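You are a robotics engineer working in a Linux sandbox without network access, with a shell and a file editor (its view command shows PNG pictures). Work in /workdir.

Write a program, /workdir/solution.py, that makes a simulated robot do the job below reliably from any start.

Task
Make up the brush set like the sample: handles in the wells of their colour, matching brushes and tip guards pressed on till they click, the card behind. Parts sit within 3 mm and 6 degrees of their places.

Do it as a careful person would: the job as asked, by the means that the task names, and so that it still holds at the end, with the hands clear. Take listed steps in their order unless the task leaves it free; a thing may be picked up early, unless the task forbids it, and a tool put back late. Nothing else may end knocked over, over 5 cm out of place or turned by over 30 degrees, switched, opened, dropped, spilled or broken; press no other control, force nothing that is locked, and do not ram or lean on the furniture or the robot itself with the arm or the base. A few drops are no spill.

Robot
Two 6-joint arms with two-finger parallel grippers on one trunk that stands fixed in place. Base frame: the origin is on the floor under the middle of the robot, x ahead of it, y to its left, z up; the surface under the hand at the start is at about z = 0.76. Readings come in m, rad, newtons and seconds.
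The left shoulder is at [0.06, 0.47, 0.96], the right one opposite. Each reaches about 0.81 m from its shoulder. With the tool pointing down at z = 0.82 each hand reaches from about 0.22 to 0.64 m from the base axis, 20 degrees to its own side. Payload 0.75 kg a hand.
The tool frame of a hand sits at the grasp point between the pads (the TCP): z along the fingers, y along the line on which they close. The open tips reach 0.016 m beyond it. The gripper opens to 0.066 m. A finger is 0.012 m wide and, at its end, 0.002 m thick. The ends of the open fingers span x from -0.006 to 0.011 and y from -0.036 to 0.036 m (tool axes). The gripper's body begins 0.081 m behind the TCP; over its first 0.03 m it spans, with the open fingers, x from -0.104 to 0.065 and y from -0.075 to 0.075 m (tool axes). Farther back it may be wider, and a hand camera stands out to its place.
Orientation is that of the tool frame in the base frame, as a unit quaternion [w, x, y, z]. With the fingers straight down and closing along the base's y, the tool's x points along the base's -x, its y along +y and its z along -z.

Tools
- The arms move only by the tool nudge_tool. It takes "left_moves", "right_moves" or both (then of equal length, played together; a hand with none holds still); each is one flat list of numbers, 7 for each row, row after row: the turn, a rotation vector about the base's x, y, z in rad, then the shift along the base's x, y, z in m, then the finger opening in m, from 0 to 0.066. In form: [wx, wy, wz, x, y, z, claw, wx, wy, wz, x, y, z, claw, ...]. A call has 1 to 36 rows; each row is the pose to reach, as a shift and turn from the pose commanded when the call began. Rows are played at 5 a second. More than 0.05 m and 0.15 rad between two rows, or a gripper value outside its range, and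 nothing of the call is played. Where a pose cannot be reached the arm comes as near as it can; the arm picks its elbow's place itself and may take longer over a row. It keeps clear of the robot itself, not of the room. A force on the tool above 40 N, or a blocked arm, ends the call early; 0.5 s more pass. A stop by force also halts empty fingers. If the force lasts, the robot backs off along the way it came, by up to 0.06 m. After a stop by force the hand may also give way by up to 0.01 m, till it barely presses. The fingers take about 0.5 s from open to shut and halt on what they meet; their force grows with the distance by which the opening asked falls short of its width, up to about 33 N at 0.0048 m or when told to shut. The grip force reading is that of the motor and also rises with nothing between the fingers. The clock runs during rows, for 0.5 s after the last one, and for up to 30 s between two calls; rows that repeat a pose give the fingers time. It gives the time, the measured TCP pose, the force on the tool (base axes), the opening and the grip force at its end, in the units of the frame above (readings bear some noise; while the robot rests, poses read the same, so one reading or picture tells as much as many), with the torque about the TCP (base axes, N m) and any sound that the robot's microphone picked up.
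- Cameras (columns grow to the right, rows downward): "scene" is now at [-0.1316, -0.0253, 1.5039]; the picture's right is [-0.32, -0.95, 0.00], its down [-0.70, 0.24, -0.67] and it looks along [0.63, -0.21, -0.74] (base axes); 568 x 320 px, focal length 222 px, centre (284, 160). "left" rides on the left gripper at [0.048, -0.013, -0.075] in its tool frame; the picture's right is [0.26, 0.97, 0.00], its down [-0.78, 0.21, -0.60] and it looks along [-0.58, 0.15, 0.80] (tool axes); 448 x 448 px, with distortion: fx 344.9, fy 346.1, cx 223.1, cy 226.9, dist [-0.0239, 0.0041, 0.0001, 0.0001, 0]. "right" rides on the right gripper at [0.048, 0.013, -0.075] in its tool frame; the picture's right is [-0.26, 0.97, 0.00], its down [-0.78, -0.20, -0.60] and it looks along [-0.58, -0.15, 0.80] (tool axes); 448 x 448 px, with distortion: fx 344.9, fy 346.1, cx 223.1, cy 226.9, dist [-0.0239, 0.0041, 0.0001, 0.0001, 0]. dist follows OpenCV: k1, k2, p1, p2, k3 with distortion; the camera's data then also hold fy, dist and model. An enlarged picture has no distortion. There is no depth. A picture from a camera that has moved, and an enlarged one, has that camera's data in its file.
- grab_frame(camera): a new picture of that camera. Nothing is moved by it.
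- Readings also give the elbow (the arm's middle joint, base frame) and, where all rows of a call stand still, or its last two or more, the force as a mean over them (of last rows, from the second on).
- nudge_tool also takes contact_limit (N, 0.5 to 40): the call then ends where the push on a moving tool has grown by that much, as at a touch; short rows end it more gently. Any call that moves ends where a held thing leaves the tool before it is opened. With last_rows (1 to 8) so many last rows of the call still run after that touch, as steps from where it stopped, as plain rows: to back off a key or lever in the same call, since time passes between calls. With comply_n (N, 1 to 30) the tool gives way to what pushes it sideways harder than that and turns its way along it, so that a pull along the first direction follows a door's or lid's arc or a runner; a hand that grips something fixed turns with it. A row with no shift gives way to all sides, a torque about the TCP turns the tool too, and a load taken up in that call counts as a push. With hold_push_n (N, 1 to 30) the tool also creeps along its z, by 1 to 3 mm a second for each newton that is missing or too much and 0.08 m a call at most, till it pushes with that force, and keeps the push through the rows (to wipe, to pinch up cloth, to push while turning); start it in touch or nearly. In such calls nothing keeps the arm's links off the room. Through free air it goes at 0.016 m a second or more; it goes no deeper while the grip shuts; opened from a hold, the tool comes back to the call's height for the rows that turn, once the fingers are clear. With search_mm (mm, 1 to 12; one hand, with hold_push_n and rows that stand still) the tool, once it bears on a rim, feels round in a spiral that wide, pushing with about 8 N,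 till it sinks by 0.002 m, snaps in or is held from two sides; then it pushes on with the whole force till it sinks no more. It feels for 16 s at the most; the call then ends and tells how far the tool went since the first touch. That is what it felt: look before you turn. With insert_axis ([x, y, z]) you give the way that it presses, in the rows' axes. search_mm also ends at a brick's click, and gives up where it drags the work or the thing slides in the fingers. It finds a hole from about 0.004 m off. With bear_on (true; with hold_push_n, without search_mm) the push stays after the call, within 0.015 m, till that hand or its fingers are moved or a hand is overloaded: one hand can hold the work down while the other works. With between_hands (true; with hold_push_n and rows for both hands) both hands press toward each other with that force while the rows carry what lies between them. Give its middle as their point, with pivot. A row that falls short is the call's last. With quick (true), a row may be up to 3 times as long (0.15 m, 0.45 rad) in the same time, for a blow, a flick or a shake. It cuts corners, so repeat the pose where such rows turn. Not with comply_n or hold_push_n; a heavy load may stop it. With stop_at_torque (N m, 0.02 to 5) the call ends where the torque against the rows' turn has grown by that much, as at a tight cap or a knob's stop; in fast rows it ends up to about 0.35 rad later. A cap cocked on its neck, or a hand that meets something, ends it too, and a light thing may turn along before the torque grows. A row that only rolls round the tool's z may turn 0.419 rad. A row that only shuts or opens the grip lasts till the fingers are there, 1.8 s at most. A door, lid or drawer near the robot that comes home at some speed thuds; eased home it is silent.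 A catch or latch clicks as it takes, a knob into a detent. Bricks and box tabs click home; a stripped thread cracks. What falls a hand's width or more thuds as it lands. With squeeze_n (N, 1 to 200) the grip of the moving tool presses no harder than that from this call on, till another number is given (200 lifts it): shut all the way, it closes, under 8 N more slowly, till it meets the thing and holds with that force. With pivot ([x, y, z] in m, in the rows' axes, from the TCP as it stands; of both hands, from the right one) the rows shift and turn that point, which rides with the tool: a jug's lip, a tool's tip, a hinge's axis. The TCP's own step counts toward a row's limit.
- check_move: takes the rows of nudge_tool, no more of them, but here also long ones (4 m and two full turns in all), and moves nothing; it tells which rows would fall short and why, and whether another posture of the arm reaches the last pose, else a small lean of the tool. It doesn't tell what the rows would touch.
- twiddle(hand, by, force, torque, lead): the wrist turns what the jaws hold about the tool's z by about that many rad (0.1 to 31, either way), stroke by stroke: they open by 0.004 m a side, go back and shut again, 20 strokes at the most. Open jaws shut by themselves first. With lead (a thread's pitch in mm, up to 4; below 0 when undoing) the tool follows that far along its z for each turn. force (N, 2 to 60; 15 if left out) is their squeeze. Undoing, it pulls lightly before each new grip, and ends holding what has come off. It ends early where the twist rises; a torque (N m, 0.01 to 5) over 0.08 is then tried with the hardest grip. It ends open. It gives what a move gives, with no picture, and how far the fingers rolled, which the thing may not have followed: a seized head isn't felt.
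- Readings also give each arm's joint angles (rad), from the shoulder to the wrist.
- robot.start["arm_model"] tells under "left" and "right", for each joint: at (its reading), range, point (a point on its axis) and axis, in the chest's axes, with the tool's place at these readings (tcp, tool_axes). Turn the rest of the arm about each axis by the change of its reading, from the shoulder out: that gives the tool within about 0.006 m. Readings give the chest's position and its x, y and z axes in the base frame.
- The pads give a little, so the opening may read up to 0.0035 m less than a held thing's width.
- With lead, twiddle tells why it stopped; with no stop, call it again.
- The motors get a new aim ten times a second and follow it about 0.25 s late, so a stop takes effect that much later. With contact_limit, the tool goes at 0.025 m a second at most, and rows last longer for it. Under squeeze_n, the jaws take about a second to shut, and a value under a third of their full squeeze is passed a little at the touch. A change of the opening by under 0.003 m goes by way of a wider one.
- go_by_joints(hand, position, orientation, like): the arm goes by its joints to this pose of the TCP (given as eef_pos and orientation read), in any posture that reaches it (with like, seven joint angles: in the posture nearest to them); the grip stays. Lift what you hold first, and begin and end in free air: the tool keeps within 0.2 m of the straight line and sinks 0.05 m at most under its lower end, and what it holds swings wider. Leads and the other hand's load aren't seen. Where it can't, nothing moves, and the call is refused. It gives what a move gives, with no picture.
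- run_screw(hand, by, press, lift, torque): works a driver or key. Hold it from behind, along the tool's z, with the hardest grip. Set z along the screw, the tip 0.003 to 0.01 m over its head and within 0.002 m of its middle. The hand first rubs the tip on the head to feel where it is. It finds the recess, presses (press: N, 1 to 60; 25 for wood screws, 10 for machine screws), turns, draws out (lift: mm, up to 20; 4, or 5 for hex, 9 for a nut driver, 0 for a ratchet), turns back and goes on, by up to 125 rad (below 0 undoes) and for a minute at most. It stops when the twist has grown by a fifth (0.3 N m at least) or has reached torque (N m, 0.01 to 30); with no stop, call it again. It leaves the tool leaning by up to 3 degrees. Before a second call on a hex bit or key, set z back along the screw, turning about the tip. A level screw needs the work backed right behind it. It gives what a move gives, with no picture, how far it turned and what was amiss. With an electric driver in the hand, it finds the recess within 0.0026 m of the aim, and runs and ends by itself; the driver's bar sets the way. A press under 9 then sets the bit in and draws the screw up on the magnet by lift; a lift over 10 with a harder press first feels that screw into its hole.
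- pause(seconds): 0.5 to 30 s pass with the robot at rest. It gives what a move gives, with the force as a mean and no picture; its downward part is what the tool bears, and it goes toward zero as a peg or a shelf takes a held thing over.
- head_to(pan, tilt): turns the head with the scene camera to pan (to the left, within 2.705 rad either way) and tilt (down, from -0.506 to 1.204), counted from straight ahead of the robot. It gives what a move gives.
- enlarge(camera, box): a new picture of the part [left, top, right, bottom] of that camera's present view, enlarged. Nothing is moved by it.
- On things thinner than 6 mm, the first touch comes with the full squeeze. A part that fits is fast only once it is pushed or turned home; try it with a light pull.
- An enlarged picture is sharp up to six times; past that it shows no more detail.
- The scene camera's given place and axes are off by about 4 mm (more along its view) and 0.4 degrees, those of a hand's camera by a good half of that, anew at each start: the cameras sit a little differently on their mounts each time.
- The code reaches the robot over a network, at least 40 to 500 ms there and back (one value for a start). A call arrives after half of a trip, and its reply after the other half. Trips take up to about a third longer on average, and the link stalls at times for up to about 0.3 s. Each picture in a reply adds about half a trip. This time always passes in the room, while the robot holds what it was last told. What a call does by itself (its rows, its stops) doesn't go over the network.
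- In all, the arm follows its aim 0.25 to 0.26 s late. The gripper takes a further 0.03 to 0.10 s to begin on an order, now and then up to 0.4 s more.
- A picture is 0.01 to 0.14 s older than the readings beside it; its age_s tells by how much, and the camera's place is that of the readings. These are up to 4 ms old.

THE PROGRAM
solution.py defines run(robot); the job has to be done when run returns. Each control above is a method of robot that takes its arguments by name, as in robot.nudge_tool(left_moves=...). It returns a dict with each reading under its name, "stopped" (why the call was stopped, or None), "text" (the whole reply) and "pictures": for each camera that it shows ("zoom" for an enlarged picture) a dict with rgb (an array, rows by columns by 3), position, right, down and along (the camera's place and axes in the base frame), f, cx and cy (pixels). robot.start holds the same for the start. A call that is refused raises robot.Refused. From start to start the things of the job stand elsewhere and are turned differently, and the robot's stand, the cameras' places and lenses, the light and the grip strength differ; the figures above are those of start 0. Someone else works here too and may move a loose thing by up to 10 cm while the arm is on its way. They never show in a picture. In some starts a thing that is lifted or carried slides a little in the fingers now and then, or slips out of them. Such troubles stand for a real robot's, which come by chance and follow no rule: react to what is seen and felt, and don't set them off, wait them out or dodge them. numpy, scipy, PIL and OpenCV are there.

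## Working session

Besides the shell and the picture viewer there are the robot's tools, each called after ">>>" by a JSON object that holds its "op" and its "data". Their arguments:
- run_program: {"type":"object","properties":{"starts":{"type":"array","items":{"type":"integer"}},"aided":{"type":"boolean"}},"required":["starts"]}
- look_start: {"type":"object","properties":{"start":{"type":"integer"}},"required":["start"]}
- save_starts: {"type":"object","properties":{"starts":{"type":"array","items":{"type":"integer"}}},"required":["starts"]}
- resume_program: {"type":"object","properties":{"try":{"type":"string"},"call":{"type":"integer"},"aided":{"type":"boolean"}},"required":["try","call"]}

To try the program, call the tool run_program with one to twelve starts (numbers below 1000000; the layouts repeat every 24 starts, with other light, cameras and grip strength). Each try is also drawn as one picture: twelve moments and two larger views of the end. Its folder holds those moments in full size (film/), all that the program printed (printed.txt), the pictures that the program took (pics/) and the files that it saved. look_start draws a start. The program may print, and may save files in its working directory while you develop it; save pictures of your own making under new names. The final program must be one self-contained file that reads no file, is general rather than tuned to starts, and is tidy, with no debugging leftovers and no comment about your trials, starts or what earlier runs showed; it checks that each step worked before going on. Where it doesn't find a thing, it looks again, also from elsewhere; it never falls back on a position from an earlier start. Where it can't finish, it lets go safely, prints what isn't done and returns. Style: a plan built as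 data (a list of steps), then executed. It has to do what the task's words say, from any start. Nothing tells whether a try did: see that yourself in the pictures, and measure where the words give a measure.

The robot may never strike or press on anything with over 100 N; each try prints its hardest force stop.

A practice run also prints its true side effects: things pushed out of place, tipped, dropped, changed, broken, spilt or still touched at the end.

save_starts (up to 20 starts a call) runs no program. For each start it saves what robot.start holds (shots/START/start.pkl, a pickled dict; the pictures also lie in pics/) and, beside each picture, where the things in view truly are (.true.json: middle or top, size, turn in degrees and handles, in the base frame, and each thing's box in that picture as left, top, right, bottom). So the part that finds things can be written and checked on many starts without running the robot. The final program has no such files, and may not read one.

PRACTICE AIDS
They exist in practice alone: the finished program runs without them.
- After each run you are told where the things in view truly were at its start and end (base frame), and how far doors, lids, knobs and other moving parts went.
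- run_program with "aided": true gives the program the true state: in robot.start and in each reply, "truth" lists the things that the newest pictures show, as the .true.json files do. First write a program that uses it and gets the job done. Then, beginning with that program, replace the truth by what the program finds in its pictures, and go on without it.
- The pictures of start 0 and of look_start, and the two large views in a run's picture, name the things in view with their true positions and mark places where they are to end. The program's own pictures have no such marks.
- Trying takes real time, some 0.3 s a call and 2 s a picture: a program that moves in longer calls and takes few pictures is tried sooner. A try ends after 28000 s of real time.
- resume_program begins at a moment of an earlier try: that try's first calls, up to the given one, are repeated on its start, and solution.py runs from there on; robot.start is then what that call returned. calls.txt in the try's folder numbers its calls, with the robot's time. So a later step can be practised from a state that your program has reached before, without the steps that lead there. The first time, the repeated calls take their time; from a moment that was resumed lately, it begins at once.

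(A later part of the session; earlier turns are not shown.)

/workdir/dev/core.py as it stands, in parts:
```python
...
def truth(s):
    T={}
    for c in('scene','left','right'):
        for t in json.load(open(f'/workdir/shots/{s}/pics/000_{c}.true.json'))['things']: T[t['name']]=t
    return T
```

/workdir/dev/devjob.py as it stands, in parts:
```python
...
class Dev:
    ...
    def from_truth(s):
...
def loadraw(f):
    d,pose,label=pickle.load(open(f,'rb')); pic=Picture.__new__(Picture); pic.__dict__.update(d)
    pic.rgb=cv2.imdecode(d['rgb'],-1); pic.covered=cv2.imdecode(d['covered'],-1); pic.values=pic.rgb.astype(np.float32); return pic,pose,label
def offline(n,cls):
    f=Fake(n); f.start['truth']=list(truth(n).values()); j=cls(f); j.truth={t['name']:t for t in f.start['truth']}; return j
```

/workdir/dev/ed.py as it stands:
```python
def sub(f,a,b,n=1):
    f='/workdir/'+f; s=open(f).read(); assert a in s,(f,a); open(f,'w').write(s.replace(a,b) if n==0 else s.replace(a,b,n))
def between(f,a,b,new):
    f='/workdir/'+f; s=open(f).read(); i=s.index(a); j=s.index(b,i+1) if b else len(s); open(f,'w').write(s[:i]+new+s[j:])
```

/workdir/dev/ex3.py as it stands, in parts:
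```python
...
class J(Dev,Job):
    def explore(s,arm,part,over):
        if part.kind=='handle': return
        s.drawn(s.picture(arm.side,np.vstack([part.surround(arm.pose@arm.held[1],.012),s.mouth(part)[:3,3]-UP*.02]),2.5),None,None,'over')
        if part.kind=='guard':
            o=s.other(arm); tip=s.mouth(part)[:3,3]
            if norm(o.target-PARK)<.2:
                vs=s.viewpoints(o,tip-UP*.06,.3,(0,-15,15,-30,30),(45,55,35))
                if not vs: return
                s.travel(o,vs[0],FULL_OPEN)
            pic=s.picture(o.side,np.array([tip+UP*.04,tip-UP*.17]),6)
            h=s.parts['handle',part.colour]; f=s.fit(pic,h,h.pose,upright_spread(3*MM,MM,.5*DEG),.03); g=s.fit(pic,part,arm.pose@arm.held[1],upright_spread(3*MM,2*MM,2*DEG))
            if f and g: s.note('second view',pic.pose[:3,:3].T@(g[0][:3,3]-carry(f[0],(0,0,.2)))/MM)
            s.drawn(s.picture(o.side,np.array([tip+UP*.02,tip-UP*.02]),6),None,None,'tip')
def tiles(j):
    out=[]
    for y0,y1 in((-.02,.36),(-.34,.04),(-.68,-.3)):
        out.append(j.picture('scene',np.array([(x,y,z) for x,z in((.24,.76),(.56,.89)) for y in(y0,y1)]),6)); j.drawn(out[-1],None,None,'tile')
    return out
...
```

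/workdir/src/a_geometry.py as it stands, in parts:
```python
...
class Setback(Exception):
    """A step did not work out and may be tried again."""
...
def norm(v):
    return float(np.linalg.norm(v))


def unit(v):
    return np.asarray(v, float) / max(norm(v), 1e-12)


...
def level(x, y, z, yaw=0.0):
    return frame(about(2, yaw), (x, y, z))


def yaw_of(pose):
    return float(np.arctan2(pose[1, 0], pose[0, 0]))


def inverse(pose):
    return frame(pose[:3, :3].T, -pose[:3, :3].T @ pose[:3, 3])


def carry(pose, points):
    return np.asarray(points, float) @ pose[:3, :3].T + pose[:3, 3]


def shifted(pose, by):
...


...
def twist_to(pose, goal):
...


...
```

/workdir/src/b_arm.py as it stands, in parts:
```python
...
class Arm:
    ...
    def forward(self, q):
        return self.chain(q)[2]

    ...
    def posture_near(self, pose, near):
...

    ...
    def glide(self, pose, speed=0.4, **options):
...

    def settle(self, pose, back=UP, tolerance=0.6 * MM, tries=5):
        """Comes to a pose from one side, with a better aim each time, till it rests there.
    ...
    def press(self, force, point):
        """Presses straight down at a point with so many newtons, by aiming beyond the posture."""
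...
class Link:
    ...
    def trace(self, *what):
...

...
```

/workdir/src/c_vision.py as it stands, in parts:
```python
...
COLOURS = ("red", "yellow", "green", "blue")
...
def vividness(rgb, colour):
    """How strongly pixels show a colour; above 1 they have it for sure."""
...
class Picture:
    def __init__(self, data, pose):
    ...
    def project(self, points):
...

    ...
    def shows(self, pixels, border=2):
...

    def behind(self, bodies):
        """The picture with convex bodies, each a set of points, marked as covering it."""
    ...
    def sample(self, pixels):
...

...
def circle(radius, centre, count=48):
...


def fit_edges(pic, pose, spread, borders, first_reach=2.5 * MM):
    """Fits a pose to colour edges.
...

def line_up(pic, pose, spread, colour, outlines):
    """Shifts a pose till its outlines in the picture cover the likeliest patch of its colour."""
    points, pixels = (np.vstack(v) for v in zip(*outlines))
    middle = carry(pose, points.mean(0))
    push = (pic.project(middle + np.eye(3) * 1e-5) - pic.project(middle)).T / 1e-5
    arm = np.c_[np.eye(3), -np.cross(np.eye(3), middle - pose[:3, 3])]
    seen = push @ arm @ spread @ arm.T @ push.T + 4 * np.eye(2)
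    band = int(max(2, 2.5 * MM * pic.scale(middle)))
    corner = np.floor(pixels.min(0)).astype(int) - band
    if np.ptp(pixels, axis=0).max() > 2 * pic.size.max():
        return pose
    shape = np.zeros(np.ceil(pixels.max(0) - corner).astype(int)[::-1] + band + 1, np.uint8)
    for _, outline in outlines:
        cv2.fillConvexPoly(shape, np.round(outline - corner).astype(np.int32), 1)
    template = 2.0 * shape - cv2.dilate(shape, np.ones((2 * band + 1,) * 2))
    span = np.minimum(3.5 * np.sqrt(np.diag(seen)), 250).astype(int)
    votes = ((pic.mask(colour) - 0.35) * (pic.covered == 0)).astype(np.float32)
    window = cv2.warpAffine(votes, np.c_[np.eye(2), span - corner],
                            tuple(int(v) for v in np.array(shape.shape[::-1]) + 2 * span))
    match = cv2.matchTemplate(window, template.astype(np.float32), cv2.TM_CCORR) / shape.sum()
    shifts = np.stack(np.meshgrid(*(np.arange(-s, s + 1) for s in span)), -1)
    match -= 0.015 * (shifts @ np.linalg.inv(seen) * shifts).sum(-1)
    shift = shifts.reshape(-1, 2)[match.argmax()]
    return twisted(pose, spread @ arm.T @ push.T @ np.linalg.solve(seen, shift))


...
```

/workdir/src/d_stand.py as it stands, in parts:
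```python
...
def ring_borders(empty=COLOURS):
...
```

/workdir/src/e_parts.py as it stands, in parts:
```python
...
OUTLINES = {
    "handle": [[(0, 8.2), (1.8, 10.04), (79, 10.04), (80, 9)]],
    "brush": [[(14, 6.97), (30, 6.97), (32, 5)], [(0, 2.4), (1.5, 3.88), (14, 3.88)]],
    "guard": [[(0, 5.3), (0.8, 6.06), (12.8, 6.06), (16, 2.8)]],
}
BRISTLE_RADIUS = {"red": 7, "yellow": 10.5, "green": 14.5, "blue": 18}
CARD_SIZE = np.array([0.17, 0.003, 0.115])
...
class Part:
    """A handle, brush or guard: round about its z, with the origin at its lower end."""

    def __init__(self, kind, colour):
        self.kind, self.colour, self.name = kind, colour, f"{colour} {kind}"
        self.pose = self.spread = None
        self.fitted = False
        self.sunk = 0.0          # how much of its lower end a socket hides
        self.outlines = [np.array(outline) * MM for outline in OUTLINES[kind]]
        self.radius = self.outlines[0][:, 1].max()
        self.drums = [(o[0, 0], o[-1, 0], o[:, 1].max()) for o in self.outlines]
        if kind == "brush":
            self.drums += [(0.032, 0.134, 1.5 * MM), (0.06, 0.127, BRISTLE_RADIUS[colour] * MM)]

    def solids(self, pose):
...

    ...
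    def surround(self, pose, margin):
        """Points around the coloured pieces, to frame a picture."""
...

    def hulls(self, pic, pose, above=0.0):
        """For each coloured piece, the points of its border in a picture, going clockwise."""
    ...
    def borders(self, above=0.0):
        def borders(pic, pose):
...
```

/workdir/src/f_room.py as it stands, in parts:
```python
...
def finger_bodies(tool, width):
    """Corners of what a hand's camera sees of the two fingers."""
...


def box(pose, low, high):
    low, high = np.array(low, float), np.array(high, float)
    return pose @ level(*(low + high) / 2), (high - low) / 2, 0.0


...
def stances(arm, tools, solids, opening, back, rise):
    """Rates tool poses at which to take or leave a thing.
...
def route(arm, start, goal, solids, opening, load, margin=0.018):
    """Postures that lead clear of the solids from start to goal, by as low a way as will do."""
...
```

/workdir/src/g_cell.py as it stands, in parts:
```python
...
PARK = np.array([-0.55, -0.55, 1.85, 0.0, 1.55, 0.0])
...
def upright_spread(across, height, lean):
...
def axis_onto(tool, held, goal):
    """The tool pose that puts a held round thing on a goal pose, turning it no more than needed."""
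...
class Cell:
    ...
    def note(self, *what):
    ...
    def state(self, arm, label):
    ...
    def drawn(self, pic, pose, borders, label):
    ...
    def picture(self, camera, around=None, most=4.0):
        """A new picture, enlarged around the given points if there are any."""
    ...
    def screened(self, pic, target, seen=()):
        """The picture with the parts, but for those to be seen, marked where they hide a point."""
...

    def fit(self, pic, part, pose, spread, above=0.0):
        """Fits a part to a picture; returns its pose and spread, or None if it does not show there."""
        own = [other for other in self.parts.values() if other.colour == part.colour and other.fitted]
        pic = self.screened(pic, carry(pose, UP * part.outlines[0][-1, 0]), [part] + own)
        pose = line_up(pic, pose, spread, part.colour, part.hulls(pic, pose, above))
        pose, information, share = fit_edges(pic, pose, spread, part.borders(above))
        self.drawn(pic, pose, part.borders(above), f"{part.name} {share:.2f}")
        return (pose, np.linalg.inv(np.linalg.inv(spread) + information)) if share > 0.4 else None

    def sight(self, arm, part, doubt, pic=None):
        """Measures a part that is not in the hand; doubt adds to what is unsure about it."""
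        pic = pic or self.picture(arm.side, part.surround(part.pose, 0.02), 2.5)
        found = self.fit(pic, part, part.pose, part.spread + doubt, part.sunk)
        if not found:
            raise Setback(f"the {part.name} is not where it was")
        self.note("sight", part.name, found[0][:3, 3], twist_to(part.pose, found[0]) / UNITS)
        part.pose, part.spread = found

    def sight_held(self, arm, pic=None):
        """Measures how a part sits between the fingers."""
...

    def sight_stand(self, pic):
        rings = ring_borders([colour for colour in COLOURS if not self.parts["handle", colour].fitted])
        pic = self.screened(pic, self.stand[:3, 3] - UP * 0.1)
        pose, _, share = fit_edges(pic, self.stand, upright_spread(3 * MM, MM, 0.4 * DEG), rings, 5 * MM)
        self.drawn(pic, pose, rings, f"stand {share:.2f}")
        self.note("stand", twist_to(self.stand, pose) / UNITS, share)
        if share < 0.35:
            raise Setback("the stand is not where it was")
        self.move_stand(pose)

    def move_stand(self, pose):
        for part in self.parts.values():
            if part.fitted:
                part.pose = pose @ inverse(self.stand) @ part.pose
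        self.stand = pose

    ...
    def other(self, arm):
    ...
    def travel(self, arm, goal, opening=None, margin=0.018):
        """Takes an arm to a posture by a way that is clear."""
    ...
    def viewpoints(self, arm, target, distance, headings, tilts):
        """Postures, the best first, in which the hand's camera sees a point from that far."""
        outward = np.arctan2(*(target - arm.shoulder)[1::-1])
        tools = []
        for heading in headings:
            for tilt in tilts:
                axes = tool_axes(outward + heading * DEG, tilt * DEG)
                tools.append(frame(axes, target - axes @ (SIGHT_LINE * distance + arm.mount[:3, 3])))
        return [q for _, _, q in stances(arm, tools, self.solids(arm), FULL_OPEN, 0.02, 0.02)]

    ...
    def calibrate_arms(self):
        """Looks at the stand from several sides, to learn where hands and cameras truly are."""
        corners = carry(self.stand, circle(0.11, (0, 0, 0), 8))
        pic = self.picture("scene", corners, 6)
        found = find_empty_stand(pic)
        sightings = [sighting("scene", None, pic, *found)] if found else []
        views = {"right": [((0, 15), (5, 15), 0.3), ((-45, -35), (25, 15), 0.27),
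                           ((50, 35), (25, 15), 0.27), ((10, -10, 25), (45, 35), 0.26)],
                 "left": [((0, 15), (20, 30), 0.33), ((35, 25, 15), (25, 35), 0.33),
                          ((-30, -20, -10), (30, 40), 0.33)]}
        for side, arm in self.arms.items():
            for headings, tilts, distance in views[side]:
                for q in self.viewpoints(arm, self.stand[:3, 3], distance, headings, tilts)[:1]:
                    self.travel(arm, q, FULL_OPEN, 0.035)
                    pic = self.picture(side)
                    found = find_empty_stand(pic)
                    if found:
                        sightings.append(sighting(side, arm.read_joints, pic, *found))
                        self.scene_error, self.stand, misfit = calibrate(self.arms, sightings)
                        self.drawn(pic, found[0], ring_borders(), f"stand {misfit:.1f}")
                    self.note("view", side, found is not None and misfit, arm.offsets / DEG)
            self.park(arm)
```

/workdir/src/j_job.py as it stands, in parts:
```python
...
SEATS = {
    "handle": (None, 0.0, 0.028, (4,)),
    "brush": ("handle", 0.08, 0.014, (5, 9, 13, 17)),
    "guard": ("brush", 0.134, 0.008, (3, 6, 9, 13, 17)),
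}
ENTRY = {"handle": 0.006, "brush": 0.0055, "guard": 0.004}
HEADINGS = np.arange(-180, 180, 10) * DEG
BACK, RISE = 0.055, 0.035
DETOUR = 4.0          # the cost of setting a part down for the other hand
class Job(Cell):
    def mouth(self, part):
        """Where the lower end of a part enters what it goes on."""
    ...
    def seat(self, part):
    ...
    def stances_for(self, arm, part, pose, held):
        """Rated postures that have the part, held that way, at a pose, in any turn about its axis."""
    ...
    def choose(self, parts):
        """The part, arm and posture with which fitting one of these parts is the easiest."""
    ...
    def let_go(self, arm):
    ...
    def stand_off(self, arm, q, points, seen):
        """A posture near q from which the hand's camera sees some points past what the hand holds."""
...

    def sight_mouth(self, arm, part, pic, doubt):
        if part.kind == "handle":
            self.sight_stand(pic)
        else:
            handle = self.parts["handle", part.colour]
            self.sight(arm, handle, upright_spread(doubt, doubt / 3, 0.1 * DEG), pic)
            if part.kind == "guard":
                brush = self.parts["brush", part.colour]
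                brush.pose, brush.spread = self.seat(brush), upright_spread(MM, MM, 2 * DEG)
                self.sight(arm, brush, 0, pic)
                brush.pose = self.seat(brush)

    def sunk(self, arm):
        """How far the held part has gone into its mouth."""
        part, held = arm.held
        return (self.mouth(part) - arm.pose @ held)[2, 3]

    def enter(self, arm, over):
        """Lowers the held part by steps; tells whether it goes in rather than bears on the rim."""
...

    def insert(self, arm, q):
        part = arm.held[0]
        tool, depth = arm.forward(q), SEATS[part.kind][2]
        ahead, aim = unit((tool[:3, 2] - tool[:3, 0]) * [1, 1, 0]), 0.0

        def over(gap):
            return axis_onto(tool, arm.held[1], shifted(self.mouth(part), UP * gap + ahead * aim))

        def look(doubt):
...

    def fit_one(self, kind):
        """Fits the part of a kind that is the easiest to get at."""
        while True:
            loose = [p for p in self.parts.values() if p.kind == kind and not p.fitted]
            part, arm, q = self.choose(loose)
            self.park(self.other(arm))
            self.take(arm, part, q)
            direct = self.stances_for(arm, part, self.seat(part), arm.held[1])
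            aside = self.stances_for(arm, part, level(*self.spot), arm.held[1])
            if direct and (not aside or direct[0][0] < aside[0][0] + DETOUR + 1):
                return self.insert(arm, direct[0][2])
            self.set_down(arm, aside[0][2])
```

View /workdir/v.png

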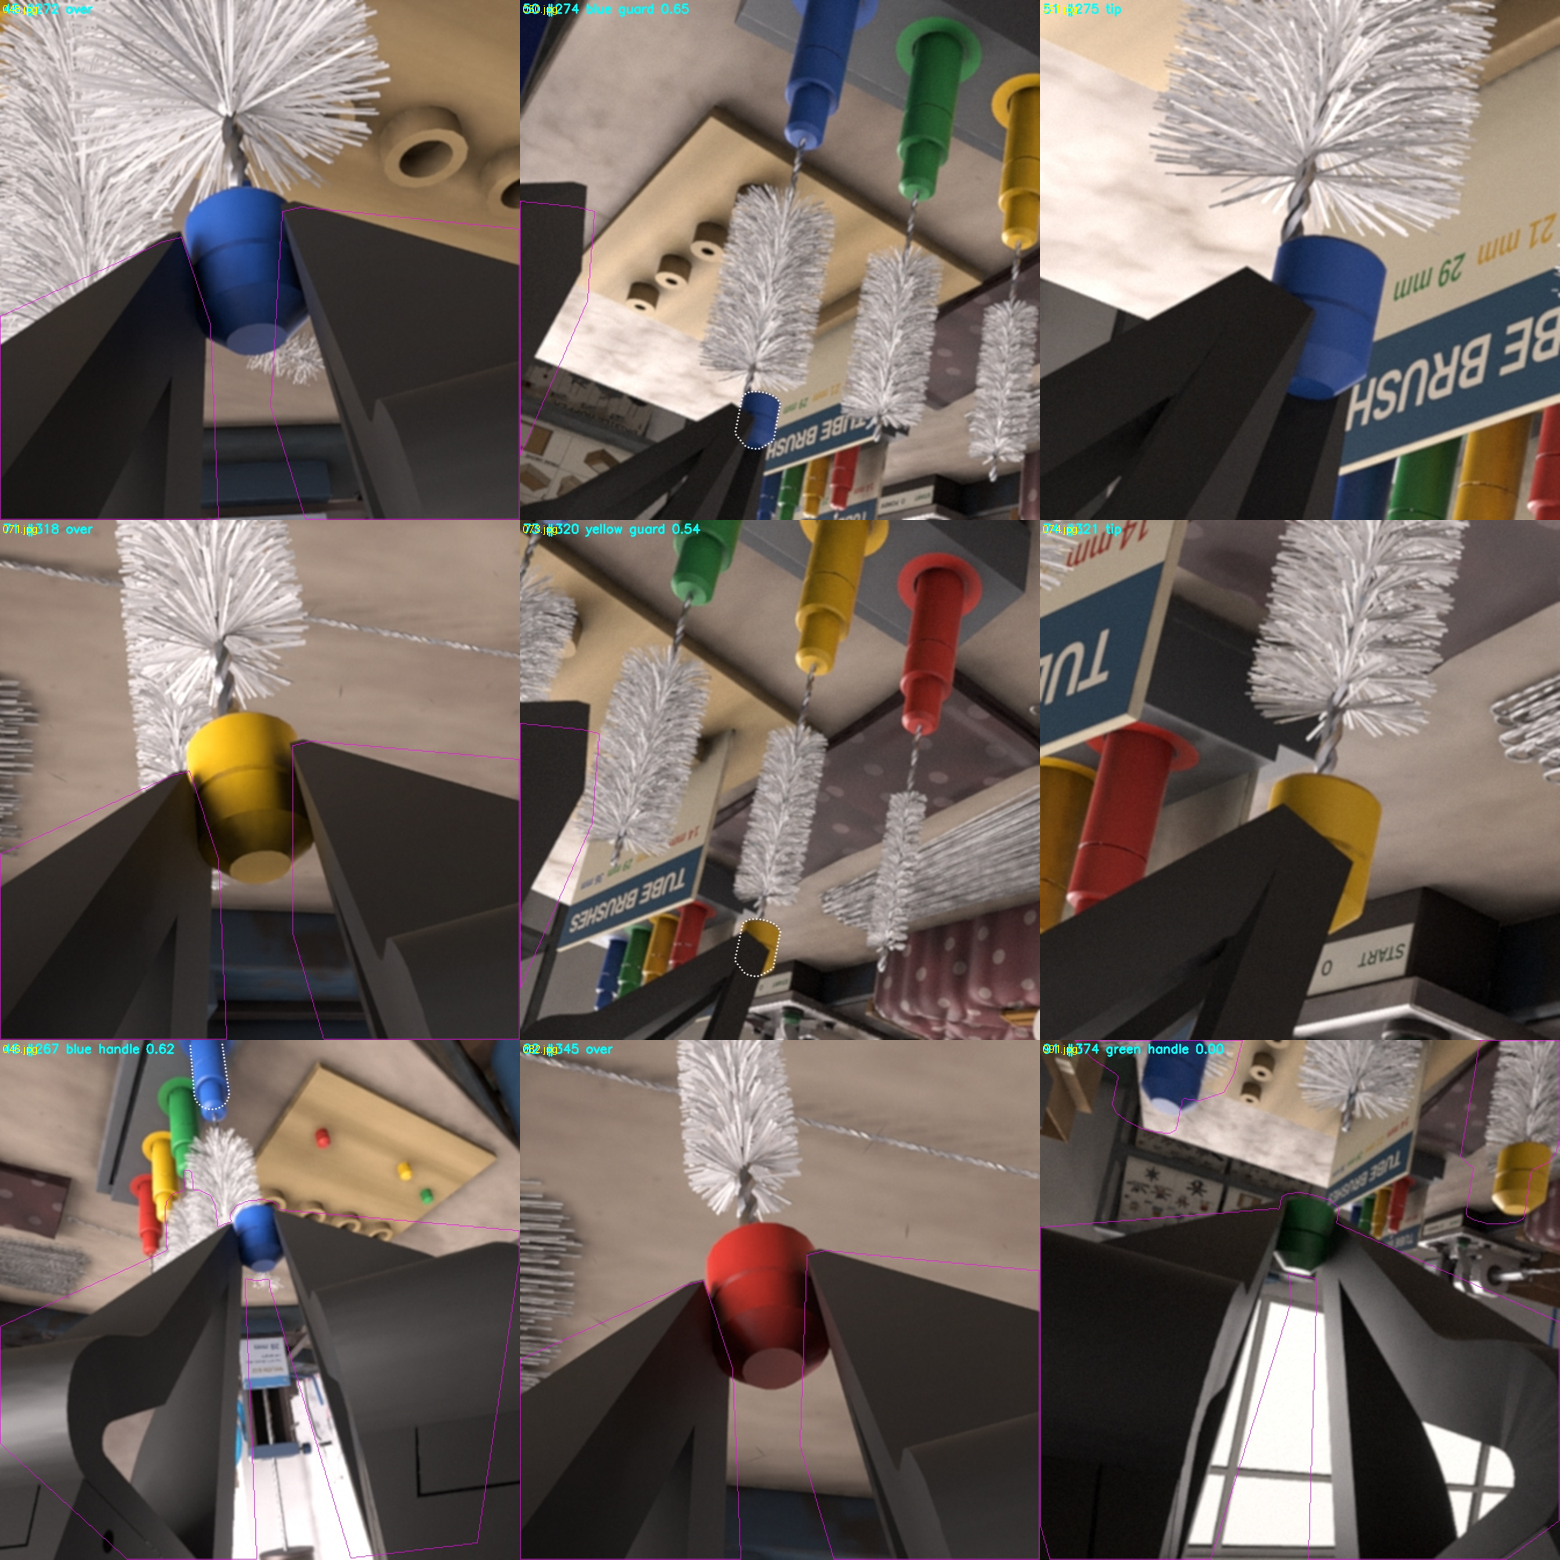

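```bash
cd /workdir/dev
python3 - <<'E'
from ed import *
sub('src/c_vision.py','''def line_up(pic, pose, spread, colour, outlines):
    """Shifts a pose till its outlines in the picture cover the likeliest patch of its colour."""''','''def line_up(pic, pose, spread, colour, outlines, hiding=()):
    """Shifts a pose till its outlines in the picture cover the likeliest patch of its colour.

    The bodies in hiding lie in front of it and shift with it.
    """''')
sub('src/c_vision.py','''    span = np.minimum(3.5''','''    for body in hiding:
        cv2.fillConvexPoly(template, cv2.convexHull((pic.project(body) - corner).astype(np.int32)), 0)
    span = np.minimum(3.5''')
sub('src/e_parts.py','''BRISTLE_RADIUS =''','''STEM = OUTLINES["handle"] + [[(80, 6.97), (96, 6.97), (98, 5)]]          # a handle with its brush on
BRISTLE_RADIUS =''')
sub('src/e_parts.py','def __init__(self, kind, colour):','def __init__(self, kind, colour, outlines=None):')
sub('src/e_parts.py','for outline in OUTLINES[kind]]','for outline in outlines or OUTLINES[kind]]')
sub('src/f_room.py','''def box(pose''','''def hand_bodies(tool):
    """Corners of the parts of a hand behind its fingers."""
    boxes = (((-20, 20), (-78, 78), (-104, -78)), ((-112, -30), (-28, 28), (-146, -94)),
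             ((20, 68), (-26, 26), (-102, -73)), ((-40, 36), (-38, 38), (-240, -100)))
    return [carry(tool, np.array([(x, y, z) for x in xs for y in ys for z in zs]) * MM) for xs, ys, zs in boxes]


def box(pose''')
between('src/g_cell.py','    def fit(self','    def sight(self','''    def fit(self, pic, part, pose, spread, above=0.0, hiding=()):
        """Fits a part to a picture; returns its pose and spread, or None if it does not show there."""
        own = [other for other in self.parts.values() if other.colour == part.colour
               and (other.fitted or other.kind == part.kind)]
        pic = self.screened(pic, carry(pose, UP * part.outlines[0][-1, 0]), own)
        lined = line_up(pic, pose, spread, part.colour, part.hulls(pic, pose, above), hiding)
        pic = pic.behind([carry(lined @ inverse(pose), body) for body in hiding])
        pose, information, share = fit_edges(pic, lined, spread, part.borders(above))
        self.drawn(pic, pose, part.borders(above), f"{part.name} {share:.2f}")
        return (pose, np.linalg.inv(np.linalg.inv(spread) + information)) if share > 0.4 else None

''')
between('src/g_cell.py','    def sight_stand','    def move_stand','''    def fit_stand(self, pic):
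        """The stand's pose as a picture shows it."""
        rings = ring_borders([colour for colour in COLOURS if not self.parts["handle", colour].fitted])
        pic = self.screened(pic, self.stand[:3, 3] - UP * 0.1)
        pose, _, share = fit_edges(pic, self.stand, upright_spread(3 * MM, MM, 0.4 * DEG), rings, 5 * MM)
        self.drawn(pic, pose, rings, f"stand {share:.2f}")
        self.note("stand", twist_to(self.stand, pose) / UNITS, share)
        if share < 0.35:
            raise Setback("the stand is not where it was")
        return pose

''')
sub('src/g_cell.py','''        return [q for _, _, q in stances(arm, tools, self.solids(arm), FULL_OPEN, 0.02, 0.02)]''','''        return [(cost, q) for cost, _, q in stances(arm, tools, self.solids(arm), FULL_OPEN, 0.02, 0.02)]''')
sub('src/g_cell.py','for q in self.viewpoints(','for _, q in self.viewpoints(')
sub('src/g_cell.py','"""Postures, the best first,','"""Rated postures, the best first,')
between('src/j_job.py','    def sight_mouth','    def sunk','''    def near_finger(self, arm, eye):
        return min(finger_bodies(arm.pose, arm.width), key=lambda body: norm(body.mean(0) - eye))

    def watch_post(self, arm, spread):
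        """A posture in which the other hand sees a held part and its base, from a side that tells the most."""
        (part, held), watcher = arm.held, self.other(arm)
        pose, well, eye = arm.pose @ held, self.stand @ level(*WELLS[part.colour]), self.eye(watcher.side)
        own = [p for p in self.parts.values() if p.colour == part.colour and p.fitted] + [part]
        marks = [carry(pose, np.vstack([circle(part.radius, (0, 0, z), 8) for z in (0.002, 0.012)])),
                 carry(well, np.vstack([circle(0.01, (0, 0, z), 8) for z in (0, 0.025, 0.05)]))]
        rated = []
        for cost, q in self.viewpoints(watcher, (pose[:3, 3] + well[:3, 3]) / 2 + UP * 0.01, 0.3,
                                       range(-70, 71, 10), (30, 45, 60)):
            tool = watcher.forward(q)
            eye.pose = tool @ watcher.mount
            view = eye.behind(finger_bodies(tool, FULL_OPEN) + hand_bodies(arm.pose)
                              + [self.near_finger(arm, eye.pose[:3, 3])])
            shown = [self.screened(view, m.mean(0), own).shows(view.project(m), 10).mean() for m in marks]
            across = unit(np.cross(UP, pose[:3, 3] - eye.pose[:3, 3]))[:2]
            after = np.linalg.inv(np.linalg.inv(spread) + np.outer(across, across) / BEARING_ERROR ** 2)
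            if shown[0] > 0.35 and shown[1] > 0.6:
                rated.append((np.sqrt(np.trace(after)) / MM + 0.1 * cost + 0.03 * norm(q - watcher.target)
                              - 0.3 * sum(shown), len(rated), q))
        return min(rated)[2] if rated else None

    def watch(self, arm, bias, spread):
        """Measures with the other hand's camera how far a held part is beside its base's axis.

        Returns the updated bias, which is added to the mouth's place, and its spread.
        """
        (part, held), side = arm.held, self.other(arm).side
        well, loose = self.stand @ level(*WELLS[part.colour]), upright_spread(3 * MM, 2 * MM, 0.7 * DEG)
        if part.kind == "handle":
            base = self.fit_stand(self.picture(side)) @ level(*WELLS[part.colour]), None
        else:
            stem, handle = Part("handle", part.colour, STEM[:1 + (part.kind == "guard")]), self.parts["handle", part.colour]
            pic = self.picture(side, carry(well, [(0, 0, -0.02), (0, 0, 0.09)]), 4)
            base = self.fit(pic, stem, handle.pose, loose, handle.sunk)
        pose = arm.pose @ held
        pic = self.picture(side, part.surround(pose, 0.018), 4)
        eye = pic.pose[:3, 3]
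        seen = self.fit(pic, part, pose, loose, 0, [self.near_finger(arm, eye)])
        if not base:
            raise Setback("the stand is not where it was")
        if not seen:
            return bias, spread
        across = unit(np.cross(base[0][:3, 2], base[0][:3, 3] - eye))
        beside = across @ (seen[0][:3, 3] - eye)
        surprise = across @ (pose - self.mouth(part))[:3, 3] - across[:2] @ bias - beside
        gain = spread @ across[:2] / (across[:2] @ spread @ across[:2] + BEARING_ERROR ** 2)
        self.note("watch", across[:2] * 10, "beside", beside / MM, "surprise", surprise / MM, (bias + gain * surprise) / MM)
        return bias + gain * surprise, spread - np.outer(gain, across[:2] @ spread)

''')
between('src/j_job.py','    def insert','    def fit_one','''    def sight_mouth(self, arm, doubt):
        """Looks at the held part and at what it goes on, with the same hand's camera."""
        part, pic = arm.held[0], self.picture(arm.side)
        self.sight_held(arm, pic)
        if part.kind == "handle":
            self.move_stand(self.fit_stand(pic))
        else:
            self.sight(arm, self.parts["handle", part.colour], upright_spread(doubt, doubt / 3, 0.1 * DEG), pic)

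    def bring(self, arm, q):
        """Brings the held part over its mouth, with a look at that on the way."""
        part, tool = arm.held[0], arm.forward(q)

        def hover(gap):
            return arm.posture_near(axis_onto(tool, arm.held[1], shifted(self.mouth(part), UP * gap)), q)

        if part.kind == "handle":
            self.travel(arm, self.stand_off(arm, hover(0.02), carry(self.mouth(part), circle(0.02, (0, 0, 0), 12)), []))
            self.sight_mouth(arm, 2 * MM)
        elif part.kind == "brush":
            handle = self.parts["handle", part.colour]
            top = carry(handle.pose, np.vstack([circle(0.013, (0, 0, z), 6) for z in (0.05, 0.08, 0.09)]))
            self.travel(arm, self.stand_off(arm, hover(0.02), top, [handle]))
            self.sight_mouth(arm, 2 * MM)
        self.travel(arm, hover(0.012))
        if part.kind == "brush":
            self.sight_mouth(arm, 0.4 * MM)
        else:
            self.sight_held(arm)

    def insert(self, arm, q):
        part, watcher = arm.held[0], self.other(arm)
        tool, (_, _, depth, forces) = arm.forward(q), SEATS[part.kind]
        bias, spread = np.zeros(2), np.eye(2) * (2.5 * MM if part.kind == "guard" else 0.5 * MM) ** 2

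        def over(gap):
            return axis_onto(tool, arm.held[1], shifted(self.mouth(part), np.r_[bias, gap]))

        self.bring(arm, q)
        for attempt in range(6):
            for _ in range(3):
                post = self.watch_post(arm, spread) if np.trace(spread) > (0.9 * MM) ** 2 else None
                if post is not None:
                    self.travel(watcher, post, FULL_OPEN, 0.03)
                    bias, spread = self.watch(arm, bias, spread)
            arm.settle(over(0.004), UP, 0.8 * MM, 7)
            self.state(arm, "over")
            self.explore(arm, part, over, bias, spread)
            clicks = self.link.clicks
            if self.enter(arm, over):
                if depth - self.sunk(arm) > 3 * MM:
                    arm.glide(over(-depth), 0.15)
                    self.state(arm, "down")
                for force in forces:
                    if self.link.clicks == clicks:
                        arm.press(force, self.seat(part)[:3, 3])
                        self.state(arm, f"press {force}")
                arm.press(0, self.seat(part)[:3, 3])
                if self.link.clicks > clicks or part.kind != "guard":
                    break
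            arm.glide(over(0.014), 0.3)
            self.sight_held(arm)
            spread = spread + np.eye(2) * (0.4 * MM * (attempt + 1)) ** 2
        else:
            raise Setback(f"the {part.name} does not go in")
        self.let_go(arm)
        part.sunk = {"handle": depth + 2 * MM, "brush": depth, "guard": 0.0}[part.kind]
        if part.kind != "handle" and self.link.clicks == clicks:
            raise Setback(f"the {part.name} did not click")
        part.fitted = True
        self.sight(arm, part, 0)
        self.note("fitted", part.name, twist_to(self.seat(part), part.pose) / UNITS)

''')
sub('src/j_job.py','HEADINGS =','BEARING_ERROR = 0.35 * MM\nHEADINGS =')
sub('src/j_job.py','(3, 6, 9, 13, 17)','(3, 6, 10)')
between('dev/ex3.py','    def explore','def tiles','''    def explore(s,arm,part,over,bias,spread):
        if part.kind!='guard': return
        s.note('sigma',np.sqrt(np.linalg.eigvalsh(spread))/MM*10)
        s.drawn(s.picture(arm.side,np.vstack([part.surround(arm.pose@arm.held[1],.012),s.mouth(part)[:3,3]-UP*.02]),2.5),None,None,'over')
        if norm(s.other(arm).target-PARK)>.2: s.watch(arm,bias,spread)
''')
E
cat > t16.py <<'E'
from ex3 import *
class A(Arm):
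    joints=property(lambda s:s.target); pose=property(lambda s:s.forward(s.target)); width=property(lambda s:.011 if s.held else .066)
def setup(n,upto):
    j=offline(n,J); j.from_truth(); j.note=lambda *w:None
    for a in j.arms.values(): a.target=PARK; a.__class__=A
    t=j.truth['handle board']; j.spot=carry(level(*t['centre'][:2],BOARD,t['yaw']*DEG),(.098,-.07,0))
    for kind in upto:
        for c in COLOURS: p=j.parts[kind,c]; p.pose=j.seat(p); p.fitted=True
    return j
if __name__=='__main__':
  for n in map(int,sys.argv[1:]):
    j=setup(n,('handle','brush')); print(n,'yaw %.0f'%(yaw_of(j.stand)/DEG),end=': '); t0=time.time()
    while any(not p.fitted for p in j.parts.values()):
        try: p,a,q=j.choose([p for p in j.parts.values() if not p.fitted])
        except Setback as e: print(e); break
        held=inverse(a.forward(q))@p.pose; d=j.stances_for(a,p,j.seat(p),held); aside=j.stances_for(a,p,level(*j.spot),held)
        if not(d and (not aside or d[0][0]<aside[0][0]+DETOUR+1)): p.pose=level(*j.spot); print('relay',end=' '); continue
        a.held=(p,held); a.target=a.posture_near(shifted(a.forward(d[0][2]),UP*.02),d[0][2]); S=np.eye(2)*(2.5*MM)**2; w=j.other(a); k=0
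        while k<3 and np.trace(S)>(.9*MM)**2:
            post=j.watch_post(a,S)
            if post is None: break
            r=route(w,w.target,post,j.solids(w),FULL_OPEN,None,.03)
            if r is None: print('NOROUTE',end=' ')
            w.target=post; x=unit(np.cross(UP,(a.pose@held-w.pose@w.mount)[:3,3]))[:2]; S=np.linalg.inv(np.linalg.inv(S)+np.outer(x,x)/BEARING_ERROR**2); k+=1
        print(f'{p.colour[0]}{a.side[0].upper()}%.0f/{k}/%.1f'%(np.arccos(-held[2,2])/DEG,np.sqrt(np.trace(S))/MM),end=' ')
        a.held=None; a.target=w.target=PARK; p.pose=j.seat(p); p.fitted=True
    print('%.0fs'%(time.time()-t0))
E
(python3 t16.py $(seq 0 11) > /tmp/a.txt &  python3 t16.py $(seq 12 23) > /tmp/b.txt; wait); cat /tmp/a.txt /tmp/b.txt
```

```text
0 yaw 155: bR30/2/0.5 rR30/3/0.6 yR40/2/0.7 relay gR20/2/0.6 14s
1 yaw -42: rR30/2/0.5 bR30/2/0.6 yR40/2/0.5 relay gR20/2/0.5 14s
2 yaw -173: bR30/2/0.5 rR30/2/0.6 yR30/2/0.5 gL50/2/0.6 13s
3 yaw -172: bR30/2/0.5 rR30/2/0.5 yL40/2/0.6 gL40/2/0.6 11s
4 yaw 53: bR30/2/0.5 yR30/2/0.5 rR30/2/0.5 relay gR20/2/0.5 11s
5 yaw -170: bR30/2/0.5 yR30/2/0.6 rR20/2/0.5 gL50/2/0.5 13s
6 yaw 142: 12 yaw 102: bL30/2/0.5 rR30/2/0.6 gL40/2/0.5 relay yR30/2/0.5 16s
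13 yaw -91: Traceback (most recent call last):
  File "/workdir/dev/t16.py", line 15, in <module>
    try: p,a,q=j.choose([p for p in j.parts.values() if not p.fitted])
               ~~~~~~~~^^^^^^^^^^^^^^^^^^^^^^^^^^^^^^^^^^^^^^^^^^^^^^^
  File "/workdir/src/j_job.py", line 57, in choose
    for taking, _, q in self.stances_for(arm, part, part.pose, held)[:1]:
                        ~~~~~~~~~~~~~~~~^^^^^^^^^^^^^^^^^^^^^^^^^^^^
  File "/workdir/src/j_job.py", line 37, in stances_for
    tools = [pose @ level(0, 0, 0, heading) @ inverse(held) for heading in HEADINGS]
             ~~~~~^~~~~~~~~~~~~~~~~~~~~~~~~
ValueError: matmul: Input operand 0 does not have enough dimensions (has 0, gufunc core with signature (n?,k),(k,m?)->(n?,m?) requires 1)
Traceback (most recent call last):
  File "/workdir/dev/t16.py", line 15, in <module>
    try: p,a,q=j.choose([p for p in j.parts.values() if not p.fitted])
               ~~~~~~~~^^^^^^^^^^^^^^^^^^^^^^^^^^^^^^^^^^^^^^^^^^^^^^^
  File "/workdir/src/j_job.py", line 57, in choose
    for taking, _, q in self.stances_for(arm, part, part.pose, held)[:1]:
                        ~~~~~~~~~~~~~~~~^^^^^^^^^^^^^^^^^^^^^^^^^^^^
  File "/workdir/src/j_job.py", line 37, in stances_for
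    tools = [pose @ level(0, 0, 0, heading) @ inverse(held) for heading in HEADINGS]
             ~~~~~^~~~~~~~~~~~~~~~~~~~~~~~~
ValueError: matmul: Input operand 0 does not have enough dimensions (has 0, gufunc core with signature (n?,k),(k,m?)->(n?,m?) requires 1)
```

```bash
cd /workdir; python3 - <<'E'
import sys; sys.path.insert(0,'/workdir/dev')
from ex3 import *
import glob
fs=sorted(glob.glob('runs/013_start5/raw/*.pkl'))[-3:]
ims=[loadraw(f)[0] for f in fs]
print([i.rgb.shape for i in ims],[i.focal for i in ims])
pic=ims[2]; card=level(.515,-.379,.769,-90*DEG)
u,v=np.meshgrid(np.arange(-100,100,.25),np.arange(130,-15,-.25))
rect=pic.sample(pic.project(carry(card,np.stack([u,u*0-1.5,v],-1)*MM))).astype(np.uint8)
m=vividness(rect,'band')>1; rows=np.where(m[:,100:700].mean(1)>.4)[0]; cols=np.where(m[rows.min():rows.max()].mean(0)>.5)[0]
print('band z',v[rows.min(),0],v[rows.max(),0],'x',u[0,cols.min()],u[0,cols.max()],rect[rows.min()+8,400],rect[350,400])
h=580; a=np.vstack([cv2.resize(i.rgb,(800,450)) for i in ims[1:]]); b=np.zeros((900,800,3),np.uint8); b[:580]=rect
b[580:900,:568]=cv2.resize(ims[0].rgb,(568,320))
cv2.imwrite('v.png',np.hstack([a,b])[...,::-1])
E
```

```text
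[(320, 568, 3), (320, 568, 3), (320, 568, 3)] [array([671.3, 671.3]), array([719.3, 719.3]), array([763.9, 763.9])]
band z 111.0 79.0 x -87.5 80.0 [37 56 71] [176 158 136]
```

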